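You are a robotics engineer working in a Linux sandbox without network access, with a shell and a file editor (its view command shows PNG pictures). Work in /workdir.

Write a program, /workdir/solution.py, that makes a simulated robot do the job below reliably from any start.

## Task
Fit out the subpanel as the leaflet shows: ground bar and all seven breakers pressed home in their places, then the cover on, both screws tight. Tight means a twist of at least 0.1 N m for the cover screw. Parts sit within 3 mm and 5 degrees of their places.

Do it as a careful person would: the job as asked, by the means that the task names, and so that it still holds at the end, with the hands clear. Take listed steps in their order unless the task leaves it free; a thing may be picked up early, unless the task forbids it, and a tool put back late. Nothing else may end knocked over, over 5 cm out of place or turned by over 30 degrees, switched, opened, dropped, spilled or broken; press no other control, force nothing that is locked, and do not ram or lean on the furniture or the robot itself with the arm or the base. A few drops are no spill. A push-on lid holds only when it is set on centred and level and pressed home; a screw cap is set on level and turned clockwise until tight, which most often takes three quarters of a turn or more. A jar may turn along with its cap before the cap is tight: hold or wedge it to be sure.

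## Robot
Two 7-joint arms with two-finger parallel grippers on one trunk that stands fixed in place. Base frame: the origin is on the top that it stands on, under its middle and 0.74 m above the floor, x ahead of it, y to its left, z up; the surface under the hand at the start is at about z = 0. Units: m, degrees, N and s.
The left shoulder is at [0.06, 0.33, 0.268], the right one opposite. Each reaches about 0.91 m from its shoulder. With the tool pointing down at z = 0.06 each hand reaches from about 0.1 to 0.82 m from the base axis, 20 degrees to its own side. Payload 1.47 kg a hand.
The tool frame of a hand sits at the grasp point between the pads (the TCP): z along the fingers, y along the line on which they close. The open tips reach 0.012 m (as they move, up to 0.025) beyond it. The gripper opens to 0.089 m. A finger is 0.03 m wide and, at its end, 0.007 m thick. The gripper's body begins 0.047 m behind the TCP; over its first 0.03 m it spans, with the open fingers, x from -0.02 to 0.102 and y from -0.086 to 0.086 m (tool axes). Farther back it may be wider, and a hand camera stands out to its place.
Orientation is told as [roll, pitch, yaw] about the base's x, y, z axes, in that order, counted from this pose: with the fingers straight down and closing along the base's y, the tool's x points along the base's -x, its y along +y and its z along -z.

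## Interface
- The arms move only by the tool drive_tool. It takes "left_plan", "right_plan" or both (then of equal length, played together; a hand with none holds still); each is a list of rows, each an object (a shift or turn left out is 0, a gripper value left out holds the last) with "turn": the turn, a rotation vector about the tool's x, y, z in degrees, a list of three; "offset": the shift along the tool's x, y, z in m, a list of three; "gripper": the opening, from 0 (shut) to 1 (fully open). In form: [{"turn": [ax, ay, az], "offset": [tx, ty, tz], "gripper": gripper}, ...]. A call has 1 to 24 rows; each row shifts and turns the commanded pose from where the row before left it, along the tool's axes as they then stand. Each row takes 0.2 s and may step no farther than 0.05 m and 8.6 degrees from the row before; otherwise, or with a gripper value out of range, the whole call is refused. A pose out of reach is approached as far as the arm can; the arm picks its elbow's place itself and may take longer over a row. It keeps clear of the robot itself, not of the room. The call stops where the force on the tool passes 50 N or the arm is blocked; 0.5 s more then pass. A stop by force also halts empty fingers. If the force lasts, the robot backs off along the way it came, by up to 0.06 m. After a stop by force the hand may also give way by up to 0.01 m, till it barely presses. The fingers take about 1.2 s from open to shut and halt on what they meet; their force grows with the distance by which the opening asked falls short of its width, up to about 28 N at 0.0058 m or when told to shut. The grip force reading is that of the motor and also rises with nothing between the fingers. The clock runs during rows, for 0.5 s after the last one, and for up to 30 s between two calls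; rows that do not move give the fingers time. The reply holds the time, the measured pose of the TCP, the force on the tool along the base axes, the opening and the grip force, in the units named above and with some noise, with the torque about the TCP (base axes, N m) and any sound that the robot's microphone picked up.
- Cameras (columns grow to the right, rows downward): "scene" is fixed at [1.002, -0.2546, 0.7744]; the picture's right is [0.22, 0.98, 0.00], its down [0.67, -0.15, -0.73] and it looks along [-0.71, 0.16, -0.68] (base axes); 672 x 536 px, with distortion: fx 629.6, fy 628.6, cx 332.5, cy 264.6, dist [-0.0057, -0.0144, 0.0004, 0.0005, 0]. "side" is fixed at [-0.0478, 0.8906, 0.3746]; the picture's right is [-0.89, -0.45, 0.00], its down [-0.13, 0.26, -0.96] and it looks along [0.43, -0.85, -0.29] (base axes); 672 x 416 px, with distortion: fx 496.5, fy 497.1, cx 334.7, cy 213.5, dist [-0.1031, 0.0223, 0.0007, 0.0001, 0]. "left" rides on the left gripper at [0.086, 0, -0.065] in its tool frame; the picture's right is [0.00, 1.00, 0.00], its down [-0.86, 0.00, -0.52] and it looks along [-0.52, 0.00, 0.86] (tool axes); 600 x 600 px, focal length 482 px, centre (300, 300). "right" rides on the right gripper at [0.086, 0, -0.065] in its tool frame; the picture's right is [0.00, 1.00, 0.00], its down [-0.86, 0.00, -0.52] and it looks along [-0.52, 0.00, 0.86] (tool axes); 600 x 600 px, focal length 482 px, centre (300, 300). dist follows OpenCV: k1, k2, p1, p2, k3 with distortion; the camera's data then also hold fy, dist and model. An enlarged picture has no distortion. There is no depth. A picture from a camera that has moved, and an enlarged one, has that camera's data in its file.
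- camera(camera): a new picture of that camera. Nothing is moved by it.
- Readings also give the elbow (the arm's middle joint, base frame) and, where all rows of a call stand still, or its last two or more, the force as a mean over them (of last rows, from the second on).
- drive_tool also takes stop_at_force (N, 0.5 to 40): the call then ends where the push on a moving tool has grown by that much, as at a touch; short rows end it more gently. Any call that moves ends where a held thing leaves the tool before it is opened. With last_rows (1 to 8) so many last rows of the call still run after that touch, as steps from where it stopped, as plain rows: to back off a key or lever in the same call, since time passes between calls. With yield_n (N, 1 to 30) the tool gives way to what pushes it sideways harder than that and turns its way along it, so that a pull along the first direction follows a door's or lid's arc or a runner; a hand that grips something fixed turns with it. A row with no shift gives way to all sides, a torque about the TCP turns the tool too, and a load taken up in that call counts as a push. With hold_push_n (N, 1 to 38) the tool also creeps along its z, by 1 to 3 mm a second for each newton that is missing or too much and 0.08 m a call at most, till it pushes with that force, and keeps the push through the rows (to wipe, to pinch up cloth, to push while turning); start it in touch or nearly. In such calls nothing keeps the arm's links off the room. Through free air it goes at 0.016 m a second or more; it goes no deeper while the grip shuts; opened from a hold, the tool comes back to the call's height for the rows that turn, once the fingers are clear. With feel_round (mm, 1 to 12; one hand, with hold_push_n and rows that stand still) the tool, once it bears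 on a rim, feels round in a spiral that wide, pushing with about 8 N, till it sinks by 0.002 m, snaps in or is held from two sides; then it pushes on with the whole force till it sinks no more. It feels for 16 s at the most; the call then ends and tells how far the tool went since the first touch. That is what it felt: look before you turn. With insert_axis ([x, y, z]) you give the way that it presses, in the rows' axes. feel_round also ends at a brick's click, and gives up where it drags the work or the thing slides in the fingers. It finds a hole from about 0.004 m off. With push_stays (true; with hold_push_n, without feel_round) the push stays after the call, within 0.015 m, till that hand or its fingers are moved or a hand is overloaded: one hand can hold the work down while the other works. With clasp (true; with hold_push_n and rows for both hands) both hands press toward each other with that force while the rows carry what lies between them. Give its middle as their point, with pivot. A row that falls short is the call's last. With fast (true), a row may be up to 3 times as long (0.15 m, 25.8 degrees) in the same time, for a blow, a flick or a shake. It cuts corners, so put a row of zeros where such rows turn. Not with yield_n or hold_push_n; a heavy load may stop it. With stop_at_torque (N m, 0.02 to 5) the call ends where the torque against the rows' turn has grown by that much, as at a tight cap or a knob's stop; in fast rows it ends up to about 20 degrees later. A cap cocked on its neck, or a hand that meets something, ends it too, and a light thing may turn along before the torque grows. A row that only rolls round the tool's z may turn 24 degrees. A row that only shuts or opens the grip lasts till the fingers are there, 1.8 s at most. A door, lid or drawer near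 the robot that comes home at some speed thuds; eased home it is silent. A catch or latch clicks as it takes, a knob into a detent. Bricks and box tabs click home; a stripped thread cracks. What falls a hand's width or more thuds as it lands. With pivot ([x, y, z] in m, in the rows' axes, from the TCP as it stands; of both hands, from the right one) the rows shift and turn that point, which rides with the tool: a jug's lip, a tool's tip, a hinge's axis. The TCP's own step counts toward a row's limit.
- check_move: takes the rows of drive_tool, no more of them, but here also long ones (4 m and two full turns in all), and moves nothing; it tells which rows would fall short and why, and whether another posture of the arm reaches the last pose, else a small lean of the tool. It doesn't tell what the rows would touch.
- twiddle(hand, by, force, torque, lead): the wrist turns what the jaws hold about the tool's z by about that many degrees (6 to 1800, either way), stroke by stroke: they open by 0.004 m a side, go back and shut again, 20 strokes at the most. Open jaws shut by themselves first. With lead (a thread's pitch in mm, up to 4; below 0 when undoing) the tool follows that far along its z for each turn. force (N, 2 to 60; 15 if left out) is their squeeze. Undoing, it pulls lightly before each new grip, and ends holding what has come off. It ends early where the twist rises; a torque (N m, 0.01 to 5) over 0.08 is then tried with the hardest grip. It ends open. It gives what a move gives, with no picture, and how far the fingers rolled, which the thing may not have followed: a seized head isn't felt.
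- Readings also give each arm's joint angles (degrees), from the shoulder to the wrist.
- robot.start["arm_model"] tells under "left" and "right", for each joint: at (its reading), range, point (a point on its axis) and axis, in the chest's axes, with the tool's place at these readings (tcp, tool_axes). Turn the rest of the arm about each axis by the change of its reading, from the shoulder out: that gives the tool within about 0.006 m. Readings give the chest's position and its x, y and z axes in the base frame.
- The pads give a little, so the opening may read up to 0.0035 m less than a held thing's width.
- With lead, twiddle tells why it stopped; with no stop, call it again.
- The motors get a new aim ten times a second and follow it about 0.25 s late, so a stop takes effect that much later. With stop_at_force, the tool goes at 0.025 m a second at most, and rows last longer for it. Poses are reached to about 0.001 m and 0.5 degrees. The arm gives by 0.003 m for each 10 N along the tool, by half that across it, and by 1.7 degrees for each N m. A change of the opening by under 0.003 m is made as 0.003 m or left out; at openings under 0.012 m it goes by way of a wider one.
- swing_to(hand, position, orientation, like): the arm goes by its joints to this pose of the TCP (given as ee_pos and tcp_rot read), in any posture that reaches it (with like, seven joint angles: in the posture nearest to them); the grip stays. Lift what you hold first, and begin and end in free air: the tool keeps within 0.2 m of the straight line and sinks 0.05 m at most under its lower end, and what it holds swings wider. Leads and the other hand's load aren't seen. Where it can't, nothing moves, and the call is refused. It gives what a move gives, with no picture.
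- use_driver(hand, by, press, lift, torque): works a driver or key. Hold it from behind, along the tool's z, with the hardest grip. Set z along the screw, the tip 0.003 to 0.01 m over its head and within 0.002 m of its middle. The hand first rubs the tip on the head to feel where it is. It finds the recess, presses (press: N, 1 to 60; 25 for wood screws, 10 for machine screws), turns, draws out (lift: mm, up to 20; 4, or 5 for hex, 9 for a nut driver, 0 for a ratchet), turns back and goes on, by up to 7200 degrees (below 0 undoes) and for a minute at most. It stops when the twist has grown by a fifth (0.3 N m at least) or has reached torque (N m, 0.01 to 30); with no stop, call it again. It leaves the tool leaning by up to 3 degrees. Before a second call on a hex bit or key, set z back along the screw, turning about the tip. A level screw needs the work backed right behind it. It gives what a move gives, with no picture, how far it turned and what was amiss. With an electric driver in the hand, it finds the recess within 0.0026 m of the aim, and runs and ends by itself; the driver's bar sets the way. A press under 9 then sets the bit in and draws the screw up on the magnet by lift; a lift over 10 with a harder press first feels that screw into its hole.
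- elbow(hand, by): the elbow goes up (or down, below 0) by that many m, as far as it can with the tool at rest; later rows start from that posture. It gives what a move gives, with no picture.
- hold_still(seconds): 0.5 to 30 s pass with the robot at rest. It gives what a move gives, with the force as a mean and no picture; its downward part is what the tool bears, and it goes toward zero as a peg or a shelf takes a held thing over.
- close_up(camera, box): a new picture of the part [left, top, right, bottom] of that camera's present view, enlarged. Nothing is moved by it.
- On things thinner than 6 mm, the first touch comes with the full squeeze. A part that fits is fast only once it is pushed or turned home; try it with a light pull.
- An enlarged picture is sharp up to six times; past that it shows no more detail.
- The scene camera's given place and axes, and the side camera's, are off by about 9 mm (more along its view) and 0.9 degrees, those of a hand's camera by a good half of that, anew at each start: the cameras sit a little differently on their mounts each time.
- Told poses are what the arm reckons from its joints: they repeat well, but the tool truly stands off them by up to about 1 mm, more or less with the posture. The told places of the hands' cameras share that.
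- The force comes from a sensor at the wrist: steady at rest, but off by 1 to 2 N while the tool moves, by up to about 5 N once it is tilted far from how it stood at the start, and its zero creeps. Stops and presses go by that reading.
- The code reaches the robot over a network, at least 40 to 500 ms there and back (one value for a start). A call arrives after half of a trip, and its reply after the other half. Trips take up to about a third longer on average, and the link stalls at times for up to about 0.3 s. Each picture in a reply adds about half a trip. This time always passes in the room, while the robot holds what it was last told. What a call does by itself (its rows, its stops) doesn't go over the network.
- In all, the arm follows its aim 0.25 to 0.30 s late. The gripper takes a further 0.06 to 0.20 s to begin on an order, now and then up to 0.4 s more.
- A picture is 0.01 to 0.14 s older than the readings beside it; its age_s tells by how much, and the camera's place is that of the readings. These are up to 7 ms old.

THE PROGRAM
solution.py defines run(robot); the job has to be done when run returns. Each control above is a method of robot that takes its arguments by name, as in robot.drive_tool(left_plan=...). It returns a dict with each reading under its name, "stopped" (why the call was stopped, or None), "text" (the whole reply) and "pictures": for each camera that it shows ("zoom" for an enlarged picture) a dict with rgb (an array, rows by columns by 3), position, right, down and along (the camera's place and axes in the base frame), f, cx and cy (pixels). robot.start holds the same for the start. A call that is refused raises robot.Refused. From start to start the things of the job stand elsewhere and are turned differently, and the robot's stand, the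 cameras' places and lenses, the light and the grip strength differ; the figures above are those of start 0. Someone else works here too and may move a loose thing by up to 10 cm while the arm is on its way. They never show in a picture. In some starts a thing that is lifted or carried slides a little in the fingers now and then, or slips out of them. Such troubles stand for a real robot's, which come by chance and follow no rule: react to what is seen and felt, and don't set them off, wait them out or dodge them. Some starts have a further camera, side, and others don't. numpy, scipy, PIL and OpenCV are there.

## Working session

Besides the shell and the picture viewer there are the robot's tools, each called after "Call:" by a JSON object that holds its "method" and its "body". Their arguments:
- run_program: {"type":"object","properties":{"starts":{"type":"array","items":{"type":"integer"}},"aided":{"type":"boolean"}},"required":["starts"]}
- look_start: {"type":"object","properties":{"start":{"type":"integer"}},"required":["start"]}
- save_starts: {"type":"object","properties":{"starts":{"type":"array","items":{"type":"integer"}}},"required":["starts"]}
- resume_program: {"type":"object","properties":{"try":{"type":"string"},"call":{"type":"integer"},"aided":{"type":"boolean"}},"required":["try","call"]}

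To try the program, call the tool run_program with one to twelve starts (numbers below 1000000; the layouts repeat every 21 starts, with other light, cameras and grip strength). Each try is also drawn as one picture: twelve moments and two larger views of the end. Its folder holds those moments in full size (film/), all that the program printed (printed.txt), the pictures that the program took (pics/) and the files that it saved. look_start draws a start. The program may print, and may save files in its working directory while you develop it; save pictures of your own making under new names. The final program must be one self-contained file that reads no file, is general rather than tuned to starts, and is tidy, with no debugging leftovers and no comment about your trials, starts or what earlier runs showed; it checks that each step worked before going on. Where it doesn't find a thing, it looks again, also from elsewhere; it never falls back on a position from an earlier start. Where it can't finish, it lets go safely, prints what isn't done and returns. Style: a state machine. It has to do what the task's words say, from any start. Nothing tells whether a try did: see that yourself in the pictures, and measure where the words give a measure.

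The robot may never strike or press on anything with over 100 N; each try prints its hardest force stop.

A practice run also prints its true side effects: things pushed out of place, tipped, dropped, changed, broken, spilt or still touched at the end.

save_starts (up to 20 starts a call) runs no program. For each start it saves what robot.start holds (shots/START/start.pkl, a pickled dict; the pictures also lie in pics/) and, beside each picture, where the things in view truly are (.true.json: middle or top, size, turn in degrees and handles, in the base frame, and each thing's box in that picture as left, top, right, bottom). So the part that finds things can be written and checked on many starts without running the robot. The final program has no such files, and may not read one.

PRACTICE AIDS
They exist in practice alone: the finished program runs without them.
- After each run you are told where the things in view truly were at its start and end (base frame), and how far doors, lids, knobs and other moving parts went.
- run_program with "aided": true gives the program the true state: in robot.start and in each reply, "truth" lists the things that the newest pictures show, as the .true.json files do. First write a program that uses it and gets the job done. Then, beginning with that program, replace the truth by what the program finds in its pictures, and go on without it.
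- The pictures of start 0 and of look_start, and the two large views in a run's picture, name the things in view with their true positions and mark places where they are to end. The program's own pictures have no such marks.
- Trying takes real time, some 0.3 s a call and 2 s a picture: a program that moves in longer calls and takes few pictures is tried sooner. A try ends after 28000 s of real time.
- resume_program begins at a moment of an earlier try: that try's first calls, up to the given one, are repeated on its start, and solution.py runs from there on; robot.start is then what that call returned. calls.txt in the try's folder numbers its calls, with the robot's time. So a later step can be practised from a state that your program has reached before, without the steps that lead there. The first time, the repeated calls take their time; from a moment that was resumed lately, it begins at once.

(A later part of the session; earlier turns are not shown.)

```bash
cd /workdir; ls dev dev/src; wc -l dev/src/*.py
```

```text
dev:
__pycache__
b1.py
b2.py
b3.py
b4.py
ba.py
base.py
build.sh
c1.py
cr.py
d1.py
d2.py
d3.py
d4.py
d5.py
d6.py
data.py
dims.py
e1.py
e2.py
e3.py
e4.py
e5.py
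e6.py
e7.py
e8.py
e9.py
ed.py
exp.py
fake.py
g1.py
g2.py
g3.py
g4.py
h1.py
h2.py
h3.py
lg.sh
lib.py
mont.py
mv.py
s1.py
s2.py
s3.py
s4.py
s5.py
s6.py
s7.py
s8.py
s9.py
sd.py
show.py
snap.py
src
src_bak_ctx7
src_bak_run029
st.py
state3.pkl
t_bar_cover.py
t_collect.py
t_finger.py
t_reach.py
t_screw_hand.py
t_track.py
tp.pkl
trace.py
tri.py
tv.py
v1.py
v10.py
v11.py
v2.py
v3.py
v4.py
v5.py
v6.py
v7.py
v8.py
v9.py

dev/src:
10_geometry.py
20_shapes.py
30_arm.py
40_shot.py
41_thing.py
42_search.py
43_hunt.py
45_world.py
48_grasps.py
50_hand.py
55_mover.py
56_worker.py
58_plans.py
59_survey.py
60_job.py
   157 dev/src/10_geometry.py
   273 dev/src/20_shapes.py
   117 dev/src/30_arm.py
   220 dev/src/40_shot.py
    32 dev/src/41_thing.py
   211 dev/src/42_search.py
   254 dev/src/43_hunt.py
    69 dev/src/45_world.py
   147 dev/src/48_grasps.py
   118 dev/src/50_hand.py
   174 dev/src/55_mover.py
   130 dev/src/56_worker.py
   151 dev/src/58_plans.py
    82 dev/src/59_survey.py
   575 dev/src/60_job.py
  2710 total
```

```bash
cd /workdir/dev/src; cat 00* 10_geometry.py 20_shapes.py 2>/dev/null
```

```text
import contextlib
import functools
import itertools
from typing import NamedTuple

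import cv2
import numpy as np
from scipy.sparse.csgraph import dijkstra
from scipy.spatial.transform import Rotation

MM = 1e-3


# ------------------------------------------------------------------------------------------------
# Poses and boxes. A pose is a 4 x 4 matrix; most helpers also take stacks of them.
# ------------------------------------------------------------------------------------------------

def pose(rotation=None, position=(0, 0, 0)):
    T = np.eye(4)
    if rotation is not None:
        T[:3, :3] = rotation
    T[:3, 3] = position
    return T


def shift(x=0.0, y=0.0, z=0.0):
    return pose(None, (x, y, z))


def turn(axis, degrees):
    return pose(Rotation.from_euler(axis, degrees, degrees=True).as_matrix())


def nudge(step):
    """The pose of a small step: three shifts, then a rotation vector in radians."""
    return pose(Rotation.from_rotvec(step[3:]).as_matrix(), step[:3])


def inverse(T):
    return np.linalg.inv(T)


def apply(T, points):
    return np.asarray(points) @ T[:3, :3].T + T[:3, 3]


def raised(T, height):
    return shift(z=height) @ T


def heading(vector):
    return float(np.degrees(np.arctan2(vector[1], vector[0])))


def angle_between(A, B):
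    cosine = (np.trace(A[:3, :3].T @ B[:3, :3]) - 1) / 2
    return float(np.degrees(np.arccos(np.clip(cosine, -1, 1))))


def distance(A, B):
    return float(np.linalg.norm(A[:3, 3] - B[:3, 3]))


def tilt_of(T):
    """Degrees between a pose's z axis and the vertical."""
    return float(np.degrees(np.arccos(np.clip(T[2, 2], -1, 1))))


def between(A, B, share):
    spin = Rotation.from_matrix(A[:3, :3].T @ B[:3, :3]).as_rotvec()
    return pose(A[:3, :3] @ Rotation.from_rotvec(spin * share).as_matrix(),
                A[:3, 3] + share * (B[:3, 3] - A[:3, 3]))


DOWN = np.diag([-1.0, 1.0, -1.0, 1.0])     # the tool pointing down at zero roll, pitch and yaw
CORNERS = np.array(list(itertools.product((0, 1), repeat=3)))


def box_mm(x0, x1, y0, y1, z0, z1):
    return np.array([[x0, y0, z0], [x1, y1, z1]], float) * MM


def corners_of(boxes):
    """The eight corners of each box, given as [low, high]."""
    boxes = np.asarray(boxes)
    return boxes[..., :1, :] + CORNERS * (boxes[..., 1:, :] - boxes[..., :1, :])


class Solids:
    """A set of boxes, each standing at its own pose."""

    def __init__(self, items=()):
        items = [(T, box) for T, boxes in items for box in boxes]
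        self.axes = np.array([T[:3, :3] for T, _ in items]).reshape(-1, 3, 3)
        self.centre = np.array([apply(T, box.mean(0)) for T, box in items]).reshape(-1, 3)
        self.half = np.array([(box[1] - box[0]) / 2 for _, box in items]).reshape(-1, 3)

    def gap_to_points(self, points):
        """Distance from each point to the nearest box."""
        if not len(self.half):
            return np.full(points.shape[:-1], np.inf)
        flat = points.reshape(-1, 3)
        local = flat @ self.axes - np.einsum("mi,mij->mj", self.centre, self.axes)[:, None]
        outside = np.maximum(np.abs(local) - self.half[:, None], 0)
        return np.sqrt((outside ** 2).sum(-1).min(0)).reshape(points.shape[:-1])

    def gap_to_boxes(self, poses, boxes, enough=0.04):
        """Least gap, by separating axes, between these solids and `boxes` at each of `poses`."""
        gaps = np.full((len(poses), len(boxes)), enough)
        if not len(self.half):
            return gaps
        half = (boxes[:, 1] - boxes[:, 0]) / 2
        centre = np.einsum("nij,kj->nki", poses[:, :3, :3], boxes.mean(1)) + poses[:, None, :3, 3]
        local = centre.reshape(-1, 3) @ self.axes - np.einsum("mi,mij->mj", self.centre, self.axes)[:, None]
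        rough = np.linalg.norm(np.maximum(np.abs(local) - self.half[:, None], 0), axis=-1)
        m, n, k = np.nonzero(rough.reshape(-1, *gaps.shape) < np.linalg.norm(half, axis=1) + enough)
        if not len(m):
            return gaps
        t = local.reshape(len(self.half), *gaps.shape, 3)[m, n, k]
        R = self.axes[m].transpose(0, 2, 1) @ poses[n, :3, :3]
        size, a, b = np.abs(R), self.half[m], half[k]
        best = np.maximum((np.abs(t) - a - np.einsum("pij,pj->pi", size, b)).max(1),
                          (np.abs(np.einsum("pi,pij->pj", t, R)) - b - np.einsum("pi,pij->pj", a, size)).max(1))
        for i, j in itertools.product(range(3), repeat=2):
            i1, i2, j1, j2 = (i + 1) % 3, (i + 2) % 3, (j + 1) % 3, (j + 2) % 3
            apart = (np.abs(t[:, i2] * R[:, i1, j] - t[:, i1] * R[:, i2, j])
                     - a[:, i1] * size[:, i2, j] - a[:, i2] * size[:, i1, j]
                     - b[:, j1] * size[:, i, j2] - b[:, j2] * size[:, i, j1])
            length = np.hypot(R[:, i1, j], R[:, i2, j])
            best = np.maximum(best, np.where(length > 0.05, apart / np.maximum(length, 0.05), -1.0))
        np.minimum.at(gaps, (n, k), best)
        return gaps

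    def first_hit(self, eye, rays):
        """How many lengths of each ray lie between the eye and the first box (infinite if there is none)."""
        nearest = np.full(rays.shape[:-1], np.inf)
        for axes, centre, half in zip(self.axes, self.centre, self.half):
            start, ray = (eye - centre) @ axes, rays @ axes + 1e-12
            a, b = (-half - start) / ray, (half - start) / ray
            enter, leave = np.minimum(a, b).max(-1), np.maximum(a, b).min(-1)
            nearest = np.where((enter < leave) & (leave > 0), np.minimum(enter, nearest), nearest)
        return nearest

    def hide(self, points, eye, slack=0.0003):
        """Which of the points a box hides from the eye."""
        if not len(self.half):
            return np.zeros(len(points), bool)
        offset = np.einsum("mi,mij->mj", self.centre, self.axes)[:, None]
        start = points @ self.axes - offset
        ray = (eye - points) @ self.axes
        ray[np.abs(ray) < 1e-9] = 1e-9
        half = np.maximum(self.half[:, None] - slack, 1e-5)
        a, b = (-half - start) / ray, (half - start) / ray
        enter, leave = np.minimum(a, b).max(-1), np.maximum(a, b).min(-1)
        return ((enter < leave) & (leave > 0) & (enter < 1)).any(0)


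# ------------------------------------------------------------------------------------------------
# The shapes of the parts and of the hand. Each part's frame is that of the panel once it is fitted:
# x towards the slot numbers, y towards slot 1, z up from the part's underside.
# ------------------------------------------------------------------------------------------------

def line_marks(a, b, spacing, bright=(0, 0, 0)):
    """Rows of [point, direction, way to the brighter side] along a straight edge."""
    a, b = np.asarray(a, float), np.asarray(b, float)
    length = np.linalg.norm(b - a)
    count = max(2, int(length / spacing))
    points = a + ((np.arange(count) + 1) / (count + 1))[:, None] * (b - a)
    return np.hstack([points, np.tile(np.r_[(b - a) / length, bright], (count, 1))])


def rectangle_marks(x0, x1, y0, y1, z, spacing, inside=0):
    """A level rectangle (mm) whose inside is brighter (1), darker (-1) or either (0)."""
    corner = np.array([(x0, y0, z), (x1, y0, z), (x1, y1, z), (x0, y1, z)]) * MM
    inward = np.array([(0, 1, 0), (-1, 0, 0), (0, -1, 0), (1, 0, 0)])
    return np.vstack([line_marks(corner[i], corner[(i + 1) % 4], spacing * MM, inside * inward[i])
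                      for i in range(4)])


def circle_marks(x, y, z, radius, count, inside=0):
    angle = np.arange(count) * 2 * np.pi / count
    outward = np.c_[np.cos(angle), np.sin(angle), 0 * angle]
    return np.hstack([(np.array([x, y, z]) + radius * outward) * MM,
                      np.cross((0, 0, 1), outward), -inside * outward])


def box_marks(box, spacing):
    corner = corners_of(box)
    return np.vstack([line_marks(corner[i], corner[j], spacing * MM)
                      for i, j in itertools.combinations(range(8), 2) if i ^ j in (1, 2, 4)])


UPWARD = {"+z": np.eye(4), "-z": turn("x", 180), "+y": turn("x", 90), "-y": turn("x", -90),
          "+x": turn("y", -90), "-x": turn("y", 90)}


class Shape:
    """The boxes that a thing fills, and the edges by which it is located."""

    twin = None         # a turn that leaves the outline as it is, but not the way round
    ups = ("+z",)       # the axes that may be upward when it rests
    steepest = 180      # the greatest tilt at which it may come to lie

    def __init__(self, boxes, marks=(np.zeros((0, 9)),)):
        self.boxes = np.array(boxes)
        self.marks = np.vstack(marks)
        self.bounds = np.array([self.boxes[:, 0].min(0), self.boxes[:, 1].max(0)])
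        self.middle = self.bounds.mean(0)
        self.radius = np.linalg.norm(self.bounds[1] - self.middle)

    def marks_from(self, eye):
        """The marks to use when the shape is seen from `eye`, given in its own frame."""
        return self.marks

    def evidence(self, shot, T, others):
        """How much the picture's colours speak for this pose rather than for one with the same outline."""
        return 0.0

    def lookalikes(self, T):
        """The poses that may be taken for this one from afar."""
        return [T]

    def plain(self, T):
        """The usual one of the poses that are the same as this one."""
        return T

    def joined(self, other, T):
        """This shape with another one fitted to it at pose T."""
        corners = apply(T, corners_of(other.boxes))
        marks = other.marks_from(np.array((0.0, 0.1, 1.0)))
        marks = np.hstack([apply(T, marks[:, :3]), marks[:, 3:6] @ T[:3, :3].T, marks[:, 6:] @ T[:3, :3].T])
        return Shape(np.vstack([self.boxes, np.stack([corners.min(1), corners.max(1)], 1)]), [self.marks, marks])

    def resting(self, up, x=0.0, y=0.0, yaw=0.0):
        """The pose with the named axis ("+z", "-y", ...) upward and the middle above (x, y)."""
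        tipped = UPWARD[up] @ shift(*-self.middle)
        return shift(x, y, -apply(tipped, corners_of(self.bounds))[:, 2].min()) @ turn("z", yaw) @ tipped

    def settled(self, T):
        """The resting pose nearest to this one."""
        def nearest(up):
            spin = T[:3, :3] @ self.resting(up)[:3, :3].T
            return self.resting(up, *apply(T, self.middle)[:2], heading((spin[0, 0] + spin[1, 1], spin[1, 0] - spin[0, 1])))
        return min(map(nearest, self.ups), key=lambda rest: angle_between(rest, T))


class ScrewShape(Shape):
    """A shank and a head, both round, so its marks are its outline as seen."""

    SIDES = ((2.75, 1.2, 20), (5.5, 20, 23))                        # radius, from z, to z (mm)
    RIMS = ((2.0, 0, -1), (2.7, 20, 1), (5.5, 20, -1), (5.5, 23, 1))    # radius, z, the way that it faces

    def __init__(self):
        super().__init__([box_mm(-2.0, 2.0, -2.0, 2.0, 0.5, 20), box_mm(-4.2, 4.2, -4.2, 4.2, 20.3, 23.3)])

    def marks_from(self, eye):
        side = np.cross((0, 0, 1), eye)
        side /= np.linalg.norm(side)
        marks = [line_marks((radius * way + (0, 0, low)) * MM, (radius * way + (0, 0, high)) * MM, 0.8 * MM)
                 for radius, low, high in self.SIDES for way in (side, -side)]
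        for radius, z, facing in self.RIMS:
            ring = circle_marks(0, 0, z, radius, 32)
            marks.append(ring[(ring[:, :2] @ eye[:2] < 0) == (facing * (eye[2] - z * MM) > 0)])
        if eye[2] > np.linalg.norm(eye[:2]) / 2:
            marks.append(circle_marks(0, 0, 24, 4.7, 32))
        return np.vstack(marks)

    def resting(self, up, x=0.0, y=0.0, yaw=0.0):
        """Lying on the edge of its head and on its tip, with the head towards `yaw`."""
        return shift(x, y, 4.25 * MM) @ turn("z", yaw) @ turn("y", 81.3) @ shift(*-self.middle)

    def plain(self, T):
        return shift(*T[:3, 3]) @ turn("z", heading(T[:3, 2])) @ turn("y", tilt_of(T))

    def settled(self, T):
        """It may also stand on its tip or on its head."""
        (x, y, _), yaw = apply(T, self.middle), heading(T[:3, 2])
        standing = [shift(x, y, z) @ turn("z", yaw) @ turn("y", tilt) for z, tilt in ((0, 0), (0.024, 180))]
        return min([self.resting("+z", x, y, yaw), *standing], key=lambda rest: abs(tilt_of(rest) - tilt_of(T)))


class BarShape(Shape):
    """Its faces mirror the bench when seen at a slant, so only the one that faces the eye is used."""

    twin = shift(z=0.016) @ turn("y", 180)
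    ups = ("+z", "-z", "+x", "-x")

    def __init__(self):
        box = box_mm(-6, 6, -55, 55, 0, 16)
        edges = [box_marks(box, spacing) for spacing in (4, 1.3)]
        super().__init__([box], [edges[0][edges[0][:, 4] != 0], edges[1][edges[1][:, 4] == 0]]
                         + [circle_marks(0, y, 16.2, 3.3, 8) for y in np.linspace(-45, 45, 8)]
                         + [rectangle_marks(-3.1, 3.1, y - 3.1, y + 3.1, 0, 2) for y in (-40, 40)])

    def marks_from(self, eye):
        offset = eye - self.middle
        axis = np.argmax(np.abs(offset) * (1.0, 0.3, 1.0))
        level = self.bounds[int(offset[axis] > 0), axis]
        heads = 0.5 * MM if np.linalg.norm(offset) < 0.15 else 0.01 * MM      # they only show well from near by
        return self.marks[np.abs(self.marks[:, axis] - level) < heads]

    def evidence(self, shot, T, others):
        """The brass heads on its top are warmer than the gaps between them."""
        probes = apply(T, np.linspace((0, -45, 17), (0, 45, 17), 15) * MM)
        warmth = np.where(shot.sees(probes, Solids([(T, self.boxes), *others])), -shot.at(shot.cool, probes), np.nan)
        return np.nansum(np.clip(warmth[2:-1:2] - (warmth[1:-2:2] + warmth[3::2]) / 2, -0.1, 0.3) - 0.08)

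    def lookalikes(self, T):
        rolled = [T @ shift(*self.middle) @ turn("y", roll) @ shift(*-self.middle) for roll in (0, 90, 180, 270)]
        lowest = [apply(other, corners_of(self.bounds))[:, 2].min() for other in rolled]
        return [raised(other, lowest[0] - z) for other, z in zip(rolled, lowest)]


class BreakerShape(Shape):
    """A dark body, a coloured cap, a toggle to one side and a white dot on the shoulder below it."""

    twin = turn("z", 180)
    ups = ("+z", "+y", "-y", "+x", "-x")

    def __init__(self, poles):
        half, toggle = np.array([12.3, 6.0]) + 14.0 * (poles - 1)
        boxes = [box_mm(-37, 37, -half, half, 0, 45), box_mm(-20, 20, -half, half, 45, 59.8),
                 box_mm(-11.8, -4.2, -toggle, toggle, 59.8, 69.7)]
        self.dots = np.array([(-29, 28 * pole - 14 * (poles - 1), 45) for pole in range(poles)]) * MM
        super().__init__(boxes, [box_marks(box, spacing) for box, spacing in zip(boxes, (4, 3, 3))]
                         + [circle_marks(*dot / MM, 1.7, 6, 1) for dot in self.dots])

    def evidence(self, shot, T, others):
        """The toggle hides the colour of what is behind it, and the dot is bright."""
        blockers = Solids([(T, self.boxes[:2]), *others])
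        toggle = corners_of(self.boxes[2] + [[2 * MM], [-2 * MM]])
        total = 0.0
        for probes, measure in ((toggle, lambda c: -np.ptp(c, axis=1) / 2), (self.dots, lambda c: c.mean(1) / 6)):
            here, mirrored = apply(T, probes), apply(T @ self.twin, probes)
            seen = shot.sees(here, blockers) & shot.sees(mirrored, blockers)
            total += np.mean(seen * (measure(shot.at(shot.soft, here)) - measure(shot.at(shot.soft, mirrored))))
        return total / 2


SLOT_PITCH = 0.028
RIM_HEIGHT = 0.058
BOSSES = ((-0.0685, 0.1245), (0.0685, -0.1245))


def panel_shape():
    walls = [box_mm(-82, -79, -135, 135, 0, 58), box_mm(79, 82, -135, 135, 0, 58),
             box_mm(-82, 82, -135, -132, 0, 58), box_mm(-82, 82, 132, 135, 0, 58)]
    inner = [box_mm(-70, -54, -60, 60, 0, 30), box_mm(-40, -38, -113, 113, 0, 26),
             box_mm(38, 40, -113, 113, 0, 26), box_mm(-79, 79, -132, 132, 0, 3),
             box_mm(-11, 11, -158, 158, 0, 6), box_mm(-40, 40, -113, 113, 0, 11)]
    inner += [box_mm(11, 25, y - 1, y + 1, 0, 25) for y in range(-98, 99, 28)]
    marks = [rectangle_marks(-82, 82, -135, 135, 58, 8), rectangle_marks(-79, 79, -132, 132, 58, 8, -1)]
    for x, y in np.array(BOSSES) / MM:
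        inner.append(box_mm(x - 6, x + 6, y - 6, y + 6, 0, 58))
        marks += [circle_marks(x, y, 58, 7.9, 12, 1), circle_marks(x, y, 58, 2.1, 16, -1)]
    marks += [circle_marks(-62, y, 38, 2.1, 8, 1) for y in (-40, 40)]
    marks += [rectangle_marks(47.3, 60.0, y - 6.15, y + 6.15, 3.5, 5, 1) for y in np.arange(-98, 99, 28)]
    return Shape(walls + inner, marks)


class CoverShape(Shape):
    """A plate with a window and two holes, a label on one side and a knob on the other."""

    steepest = 50

    def __init__(self):
        half = np.array([box_mm(21.7, 86, -120.4, 139, 0, 2), box_mm(21.7, 64.4, -139, -119, 0, 2),
                         box_mm(72.6, 86, -139, -119, 0, 2), box_mm(63, 74, -139, -128.6, 0, 2),
                         box_mm(-23, 23, -139, -112.5, 0, 2)])
        knob = box_mm(38.4, 51.4, -27.3, 27.3, 2, 21)
        marks = [rectangle_marks(-86, 86, -139, 139, 2, 8), rectangle_marks(-21.7, 21.7, -112.5, 112.5, 2, 8),
                 rectangle_marks(-57, -28.8, -112.3, 112.3, 2, 8, 1), box_marks(knob, 5)]
        marks += [rectangle_marks(x - 4.1, x + 4.1, y - 4.1, y + 4.1, 2, 1.6) for x, y in np.array(BOSSES) / MM]
        super().__init__([*half, *np.sort(half * (-1, -1, 1), axis=1), knob], marks)

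    def lookalikes(self, T):
        return [T, T @ turn("z", 180)]


class LeafletShape(Shape):
    """A leaning board on a foot. Its frame lies in its lower edge, z up the face and x into it."""

    def __init__(self):
        super().__init__([box_mm(0, 4, -210, 210, 0, 304), box_mm(0, 60, -210, 210, 0, 290)])

    def resting(self, up, x=0.0, y=0.0, yaw=0.0):
        return shift(x, y) @ turn("z", yaw) @ turn("y", 29.8)


SHAPES = {
    "panel": panel_shape(),
    "leaflet": LeafletShape(),
    "block": Shape([box_mm(-45, 45, -16, 16, 0, 14)]),
    "cover": CoverShape(),
    "screw": ScrewShape(),
    "bar": BarShape(),
    "red": BreakerShape(2),
    "yellow": BreakerShape(1),
    "blue": BreakerShape(1),
    "green": BreakerShape(1),
}

OPEN = 0.0889
CAMERA_MOUNT = pose(np.array([[0, 1, 0], [-0.8567, 0, -0.5158], [-0.5158, 0, 0.8567]]).T, (0.086, 0, -0.065))
CAMERA_LEAN = 31.05      # degrees between the camera's axis and the tool's


def tip_reach(opening):
    """How far the finger tips reach beyond the TCP: the fingers swing on 55 mm links."""
    return float(np.sqrt(0.055 ** 2 - (opening / 2 - 0.009) ** 2) - 0.0299)


def finger_boxes(opening):
    """Pairs of boxes, from the tips back to the knuckles."""
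    w, tip = opening / 2 / MM, tip_reach(opening) / MM
    right = [box_mm(-15, 15, w, w + 7, tip - 7.5, tip), box_mm(-15, 15, w, w + 14, tip - 42, tip - 7.5),
             box_mm(-16, 16, w, w + 23, tip - 50, tip - 42), box_mm(-16, 16, w - 5, w + 33, tip - 58, tip - 50),
             box_mm(-17, 17, 10, w + 45, -95, tip - 58)]
    return np.array([side for box in right for side in (box, box[::-1] * (0, -1, 0) + box * (1, 0, 1))])


HAND_BODY = np.array([box_mm(-26, 26, -48, 48, -77, -47), box_mm(-38, 38, -52, 52, -155, -77),
                      box_mm(-56, -20, -20, 20, -118, -70), box_mm(68, 104, -17, 17, -92, -52),
                      box_mm(30, 75, -6, 6, -128, -80), box_mm(-46, 46, -56, 56, -215, -155)])


def hand_boxes(opening):
    return np.vstack([finger_boxes(opening), HAND_BODY])
```

```bash
cd /workdir/dev/src; cat 30_arm.py 40_shot.py 41_thing.py
```

```text
# ------------------------------------------------------------------------------------------------
# Arm kinematics, for many postures at once. Joint angles are in radians.
# ------------------------------------------------------------------------------------------------

FOLDING = np.radians([0, 0, 0, 5, 0, 0, 0])     # the elbow may fold right up to its limit


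def skew(v):
    return np.array([[0, -v[2], v[1]], [v[2], 0, -v[0]], [-v[1], v[0], 0]])


class Arm:
    def __init__(self, name, start):
        model = start["arm_model"][name]
        chest = pose(np.array(start["chest axes"], float).T, start["chest position"])
        self.name = name
        self.reference = np.radians(model["at"])
        self.limits = np.radians(model["range"])
        self.points = apply(chest, model["point"])
        self.axes = np.array(model["axis"]) @ chest[:3, :3].T
        self.axes /= np.linalg.norm(self.axes, axis=1, keepdims=True)
        self.skews = np.array([skew(axis) for axis in self.axes])
        self.tool = chest @ pose(Rotation.from_matrix(np.array(model["tool_axes"]).T).as_matrix(), model["tcp"])
        self.shoulder = self.points[0]
        self.handed = np.sign(self.axes[0, 2])
        self.ball_link, self.ball_centre, self.ball_radius = self._balls()

    def _balls(self):
        """Balls that enclose the links from the shoulder to the flange."""
        shoulder, _, upper, elbow, wrist, _, flange = self.points
        forearm = wrist + self.axes[4] * ((elbow - wrist) @ self.axes[4])
        knuckle = flange + self.axes[6] * ((wrist - flange) @ self.axes[6])
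        balls = [(1, shoulder + share * (upper - shoulder), 0.075) for share in (0.0, 0.35, 0.7)]
        balls += [(2, elbow, 0.095)]
        balls += [(3, forearm + share * (wrist - forearm), 0.062) for share in (0.1, 0.33, 0.56, 0.78)]
        balls += [(4, wrist, 0.07), (5, knuckle, 0.058), (5, (knuckle + flange) / 2, 0.052)]
        return tuple(np.array(column) for column in zip(*balls))

    def _links(self, q):
        """Rotation and shift of each link from the reference posture."""
        change = q - self.reference
        R, p = np.broadcast_to(np.eye(3), (len(q), 3, 3)), np.zeros((len(q), 3))
        rotations, shifts = [], []
        for K, point, angle in zip(self.skews, self.points, change.T):
            own = np.eye(3) + np.sin(angle)[:, None, None] * K + (1 - np.cos(angle))[:, None, None] * (K @ K)
            turned = R @ own
            R, p = turned, p + R @ point - turned @ point
            rotations.append(R)
            shifts.append(p)
        return np.stack(rotations, 1), np.stack(shifts, 1)

    def _tool_of(self, R, p):
        T = np.tile(np.eye(4), (len(R), 1, 1))
        T[:, :3, :3] = R[:, 6] @ self.tool[:3, :3]
        T[:, :3, 3] = R[:, 6] @ self.tool[:3, 3] + p[:, 6]
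        return T

    def layout(self, q):
        """The tool's poses and the centres of the arm's balls."""
        R, p = self._links(q)
        balls = np.einsum("nkij,kj->nki", R[:, self.ball_link], self.ball_centre) + p[:, self.ball_link]
        return self._tool_of(R, p), balls

    def solve(self, targets, q, rounds=25):
        """Damped least squares from the postures q. Gives the postures and which of them got there."""
        low, high = self.limits.T
        for step in range(rounds + 1):
            R, p = self._links(q)
            T = self._tool_of(R, p)
            twist = Rotation.from_matrix(targets[:, :3, :3] @ T[:, :3, :3].transpose(0, 2, 1)).as_rotvec()
            error = np.hstack([targets[:, :3, 3] - T[:, :3, 3], 0.25 * twist])
            size = np.linalg.norm(error, axis=1)
            if step == rounds or size.max() < 1e-4:
                return q, size < 5e-4
            axes = np.einsum("nkij,kj->nki", R, self.axes)
            points = np.einsum("nkij,kj->nki", R, self.points) + p
            J = np.concatenate([np.cross(axes, T[:, None, :3, 3] - points), 0.25 * axes], axis=2)
            damping = (1e-5 + 0.05 * size ** 2)[:, None, None] * np.eye(6)
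            move = (J @ np.linalg.solve(J.transpose(0, 2, 1) @ J + damping, error[..., None]))[..., 0]
            move *= np.minimum(1, 0.5 / np.maximum(np.abs(move).max(1, keepdims=True), 1e-9))
            q = q + move
            q[:, ::2] = (q[:, ::2] + np.pi) % (2 * np.pi) - np.pi
            q[:, 1::2] = np.clip(q[:, 1::2], low[1::2], high[1::2])

    def seeds(self, targets, swivel, flipped=False):
        """Elbow-up postures that nearly reach the targets, with the upper arm rolled by `swivel`."""
        upper, fore = 0.2977, 0.3512
        wrist = targets[:, :3, 3] - 0.247 * targets[:, :3, 2] - self.shoulder
        out = np.maximum(np.hypot(wrist[:, 0], wrist[:, 1]) + 0.06 * targets[:, 2, 2], 0.05)
        span = np.clip(np.hypot(out, wrist[:, 2]), 0.12, 0.63)
        bend = np.arccos((upper ** 2 + fore ** 2 - span ** 2) / (2 * upper * fore))
        lift = np.arccos((upper ** 2 + span ** 2 - fore ** 2) / (2 * upper * span))
        q = np.zeros((len(targets), 7))
        q[:, 0] = np.arctan2(wrist[:, 1], wrist[:, 0]) - swivel
        q[:, 1] = np.pi / 2 - np.arctan2(wrist[:, 2], out) - lift - 0.177
        q[:, 2] = swivel
        q[:, 3] = np.pi + 0.4 - bend
        forearm = (Rotation.from_euler("ZYZ", q[:, :3]) * Rotation.from_rotvec(q[:, 3:4] * (0, 1, 0))).as_matrix()
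        rest = forearm.transpose(0, 2, 1) @ targets[:, :3, :3] * (-1, -1, 1)
        q[:, 4] = np.arctan2(rest[:, 1, 2], rest[:, 0, 2])
        q[:, 5] = np.arccos(np.clip(rest[:, 2, 2], -1, 1))
        q[:, 6] = np.arctan2(rest[:, 2, 1], -rest[:, 2, 0])
        if flipped:
            q[:, 4:] = q[:, 4:] * (1, -1, 1) + (np.pi, 0, np.pi)
        q[:, ::2] = (q[:, ::2] * self.handed + np.pi) % (2 * np.pi) - np.pi
        return q

    def strain(self, q):
        """How awkward postures are: twisted, near a limit or near a singularity. Infinite if unusable."""
        room = np.degrees(np.minimum(q - self.limits[:, 0], self.limits[:, 1] - q + FOLDING)).min(1)
        back, elbow, wrist = np.degrees([-q[:, 1], q[:, 3], np.abs(q[:, 5])])
        cost = (0.25 * q[:, 2] ** 2 + 0.2 * q[:, 4] ** 2 + 0.03 * q[:, 6] ** 2 + 0.5 * (q[:, 5] < 0)
                + (np.maximum(25 - room, 0) / 15) ** 2 + (np.maximum(60 - elbow, 0) / 20) ** 2
                + (np.maximum(25 - wrist, 0) / 15) ** 2 + (np.maximum(back - 50, 0) / 10) ** 2)
        return np.where((room > 6) & (elbow > 33) & (wrist > 8), cost, np.inf)


# ------------------------------------------------------------------------------------------------
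# Pictures, and the fitting of known shapes to their edges
# ------------------------------------------------------------------------------------------------

def blurred(image, sigma):
    return cv2.GaussianBlur(image, (0, 0), sigma)


class Shot:
    """One picture of a hand camera, with the pose of the hand that took it."""

    def __init__(self, picture, hand, tcp, opening, arms=()):
        told = Rotation.from_matrix(np.array([picture["right"], picture["down"], picture["along"]]).T)
        self.hand = hand
        self.tool = pose(told.as_matrix() @ CAMERA_MOUNT[:3, :3].T, tcp)
        self.rgb = np.asarray(picture["rgb"])
        self.focal = float(picture["f"])
        self.centre = np.array([picture["cx"], picture["cy"]], float)
        self.size = np.array(self.rgb.shape[1::-1])
        margin = np.array([[-1.5 * MM], [1.5 * MM]])
        self.robot = Solids([(self.tool, finger_boxes(opening)[:6] + margin), *arms])

    def soft(self):
        return blurred(np.sqrt(self.rgb.astype(np.float32) + 4), 0.8)

    def level(self):
        return np.log(blurred(self.rgb.astype(np.float32), 1.0) + 10)

    @property
    def bright(self):
        return self.level[..., 1].copy()

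    def cool(self):
        """Blue over red: high on grey things and low on wood, in light and in shade alike."""
        return self.level[..., 2] - self.level[..., 0]

    def inky(self):
        """High on dark plastic. Shade makes wood darker but also warmer, which cancels here."""
        return 2 * self.cool - self.bright

    @property
    def camera(self):
        return self.tool @ self.hand.mount

    def project(self, points):
        camera = self.camera
        local = (np.asarray(points) - camera[:3, 3]) @ camera[:3, :3]
        return local[..., :2] / np.maximum(local[..., 2:], 1e-3) * self.focal + self.centre

    def rays(self, pixels):
        flat = (np.asarray(pixels, float) - self.centre) / self.focal
        return np.concatenate([flat, np.ones_like(flat[..., :1])], -1) @ self.camera[:3, :3].T

    def on_level(self, pixels, height):
        """Where the rays through these pixels meet the level plane at this height."""
        eye, rays = self.camera[:3, 3], self.rays(pixels)
        return eye + rays * ((height - eye[2]) / np.minimum(rays[..., 2:], -0.02))

    def at(self, image, points):
        """The values of one of this picture's images at points in space."""
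        return sample(image, self.project(points)[None])[0]

    def inside(self, pixels, border=0.0):
        return ((pixels > border) & (pixels < self.size - border)).all(-1)

    def sees(self, points, blockers=None, border=4.0):
        eye = self.camera[:3, 3]
        seen = self.inside(self.project(points), border) & ~self.robot.hide(points, eye)
        return seen if blockers is None else seen & ~blockers.hide(points, eye)


def sample(image, pixels):
    """Bilinear samples of an image at an array of pixel positions (rows by columns by 2)."""
    grid = (pixels - 0.5).astype(np.float32)
    return cv2.remap(image, grid[..., 0], grid[..., 1], cv2.INTER_LINEAR, borderMode=cv2.BORDER_REPLICATE)


class Edges:
    """The picture edges found near the visible marks of a shape at pose T.

    For each mark: `point` in the base frame, `miss` in pixels, and `slope`, by which the miss
    shrinks when the point moves.
    """

    def __init__(self, shot, shape, T, radius, blockers):
        marks = shape.marks_from(apply(inverse(T), shot.camera[:3, 3]))
        points = apply(T, marks[:, :3])
        seen = shot.sees(points, blockers, radius + 2)
        points, marks = points[seen], marks[seen]
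        self.visible = len(points)
        self.point, self.slope, self.miss = np.zeros((0, 3)), np.zeros((0, 3)), np.zeros(0)
        if not self.visible:
            return
        pixel = shot.project(points)
        moves = np.stack([(shot.project(points + 1e-5 * axis) - pixel) / 1e-5 for axis in np.eye(3)], -1)
        along = np.einsum("nij,nj->ni", moves, marks[:, 3:6] @ T[:3, :3].T)
        along /= np.maximum(np.linalg.norm(along, axis=1, keepdims=True), 1e-9)
        across = along[:, ::-1] * (-1, 1)
        slope = np.einsum("ni,nij->nj", across, moves)
        sign = np.sign(np.einsum("ni,ni->n", slope, marks[:, 6:9] @ T[:3, :3].T))

        steps = np.arange(-radius - 1.0, radius + 1.01, 0.5)
        line = pixel[:, None] + steps[None, :, None] * across[:, None]
        profile = sum(sample(shot.soft, line + side * along[:, None]) for side in (-2, -1, 0, 1, 2)) / 5
        change = profile[:, 2:] - profile[:, :-2]
        strength = np.linalg.norm(change, axis=2) * (sign[:, None] * change.sum(2) >= 0)
        left, middle, right = strength[:, :-2], strength[:, 1:-1], strength[:, 2:]
        steps = steps[2:-2]
        peaks = np.where((middle >= left) & (middle > right) & (middle > 0.22), np.sqrt(middle), 0)
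        best = (peaks * np.exp(-0.4 * (steps / radius) ** 2)).argmax(1)
        rows = np.arange(len(best))
        found = peaks[rows, best] > 0
        a, b, c = left[rows, best], middle[rows, best], right[rows, best]
        miss = steps[best] + 0.25 * (a - c) / np.minimum(a - 2 * b + c, -1e-6)
        self.point, self.slope, self.miss = points[found], slope[found], miss[found]

    def rows(self, frame):
        """How each miss shrinks under a small step (shift, turn) of the shape in this frame."""
        slope = self.slope @ frame[:3, :3]
        return np.hstack([slope, np.cross(apply(inverse(frame), self.point), slope)])


def robust_step(rows, miss, so_far, sigma, scale):
    """The step that best explains the misses, given a prior of `sigma` on the whole step."""
    step, weight = np.zeros(len(sigma)), np.ones(len(miss))
    for width in (3.0, 2.0, 1.4, 1.0, 1.0):
        weight = 1 / (1 + ((miss - rows @ step) / (width * scale)) ** 2) ** 2
        weight /= max(scale, 1.0) ** 2
        normal = rows.T @ (rows * weight[:, None]) + np.diag(1 / sigma ** 2)
        step = np.linalg.solve(normal, rows.T @ (weight * miss) - so_far / sigma ** 2)
    return step


def spread(x, y, z, roll, pitch, yaw):
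    """A prior on a step, from mm and degrees."""
    return np.r_[np.array([x, y, z]) * MM, np.radians([roll, pitch, yaw])]


LYING = spread(20, 20, 0.05, 0.02, 0.02, 20)


NEAR, WIDE = (6, 4, 2.5, 2), (13, 9, 6, 4, 2.5, 2)


def fit(shape, T, shots, sigma=LYING, frame=None, radii=WIDE[1:], others=()):
    """Refine a pose by the edges. Gives the pose and the share of visible marks that lie on an edge.

    The edges are sought within each of `radii` in turn: in pixels, or in quarter mm where that is more.
    """
    frame = shift(*apply(T, shape.middle)) if frame is None else frame
    unit = max([1.0] + [shot.focal * 0.25 * MM / distance(shot.camera, frame) for shot in shots])
    so_far, share = np.zeros(6), 0.0
    for radius in radii:
        blockers = Solids([(T, shape.boxes), *others])
        edges = [Edges(shot, shape, T, radius * unit, blockers) for shot in shots]
        miss = np.concatenate([e.miss for e in edges]) / unit
        if len(miss) < 8:
            return T, 0.0
        rows = np.vstack([e.rows(frame) for e in edges]) / unit
        step = robust_step(rows, miss, so_far, sigma, max(radius / 3, 0.7))
        so_far += step
        T = frame @ nudge(step) @ inverse(frame) @ T
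        share = np.sum(np.abs(miss - rows @ step) < 1.2) / sum(e.visible for e in edges)
    return T, float(share)


def best_fit(shape, poses, shots, others):
    """The fit, from one of these resting poses, that edges and colours bear out best."""
    radii = (16, 13, *WIDE) if shape.radius > 0.1 else WIDE[1:]
    fits = [fit(shape, T, shots, radii=radii, others=others) for T in poses]
    return max(fits, key=lambda found: found[1] + 0.3 * sum(shape.evidence(shot, found[0], others) for shot in shots))


def panel_as_seen(T, shot, others):
    """The panel's pose and share in the picture of a camera whose place may still be off."""
    best = T, 0.0
    for depth in (0, -13, 13):
        for x, y in itertools.product((0, -5, 5, -10, 10), repeat=2):
            start = shift(*((x, y, 0) + depth * shot.camera[:3, 2]) * MM) @ T
            found = fit(SHAPES["panel"], start, [shot], spread(8, 8, 8, 1, 1, 2), radii=(8, 5, 3, 2), others=others)
            best = max(best, found, key=lambda result: result[1])
        if best[1] > 0.85:
            break
    return best


def calibrate(hand, panel, shots, others=()):
    """Find how the hand's camera truly sits, and where the panel stands, from several views of it."""
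    shape = SHAPES["panel"]
    sigma = np.r_[spread(20, 20, 0.3, 0.05, 0.05, 10), spread(6, 6, 6, 1, 1, 1),
                  np.tile(spread(0.1, 0.1, 0.1, 0.01, 0.01, 0.01), len(shots))]
    so_far, share = np.zeros(len(sigma)), 0.0
    # Each view is first fitted freely, so that its edges are matched whatever the mount's error.
    seen = [inverse(shot.camera) @ panel_as_seen(panel, shot, others)[0] for shot in shots]
    for _ in range(3):
        blocks, misses, visible = [], [], 0
        for k, shot in enumerate(shots):
            T = shot.camera @ seen[k]
            edges = Edges(shot, shape, T, 2, Solids([(T, shape.boxes), *others]))
            own = 12 + 6 * k
            expected = shot.camera @ inverse(nudge(so_far[own:own + 6])) @ inverse(shot.camera) @ panel
            moved = apply(expected @ inverse(T), edges.point) - edges.point
            block = np.zeros((len(edges.miss), len(sigma)))
            block[:, :6] = edges.rows(panel)
            block[:, 6:12] = block[:, own:own + 6] = -edges.rows(shot.camera)
            blocks.append(block)
            misses.append(edges.miss - np.einsum("ni,ni->n", edges.slope, moved))
            visible += edges.visible
        rows, miss = np.vstack(blocks), np.concatenate(misses)
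        step = robust_step(rows, miss, so_far, sigma, max(np.median(np.abs(miss)), 0.7))
        so_far += step
        panel, hand.mount = panel @ nudge(step[:6]), hand.mount @ nudge(step[6:12])
        share = np.sum(np.abs(miss - rows @ step) < 1.2) / max(visible, 1)
    return panel, float(share)


BREAKERS = ("red", "yellow", "blue", "green")
NAMES = {"bar": "ground bar", **{colour: f"{colour} breaker" for colour in BREAKERS}}


class Thing:
    """Something on the bench or in a hand, at pose T."""

    def __init__(self, kind, T):
        self.kind, self.shape, self.T = kind, SHAPES[kind], T
        self.trust = 0.0        # how much the pictures so far speak for its way round

    @property
    def name(self):
        return NAMES.get(self.kind, self.kind)

    @property
    def middle(self):
        return apply(self.T, self.shape.middle)

    @property
    def solid(self):
        return self.T, self.shape.boxes

    def settle(self, shots, others):
        """Weigh what these pictures say of its way round."""
        if self.shape.twin is None:
            return
        twin, evidence = self.T @ self.shape.twin, self.shape.evidence
        trust = self.trust + sum(evidence(shot, self.T, others) - evidence(shot, twin, others) for shot in shots)
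        self.T, self.trust = twin if trust < 0 else self.T, min(abs(trust), 1.0)
```

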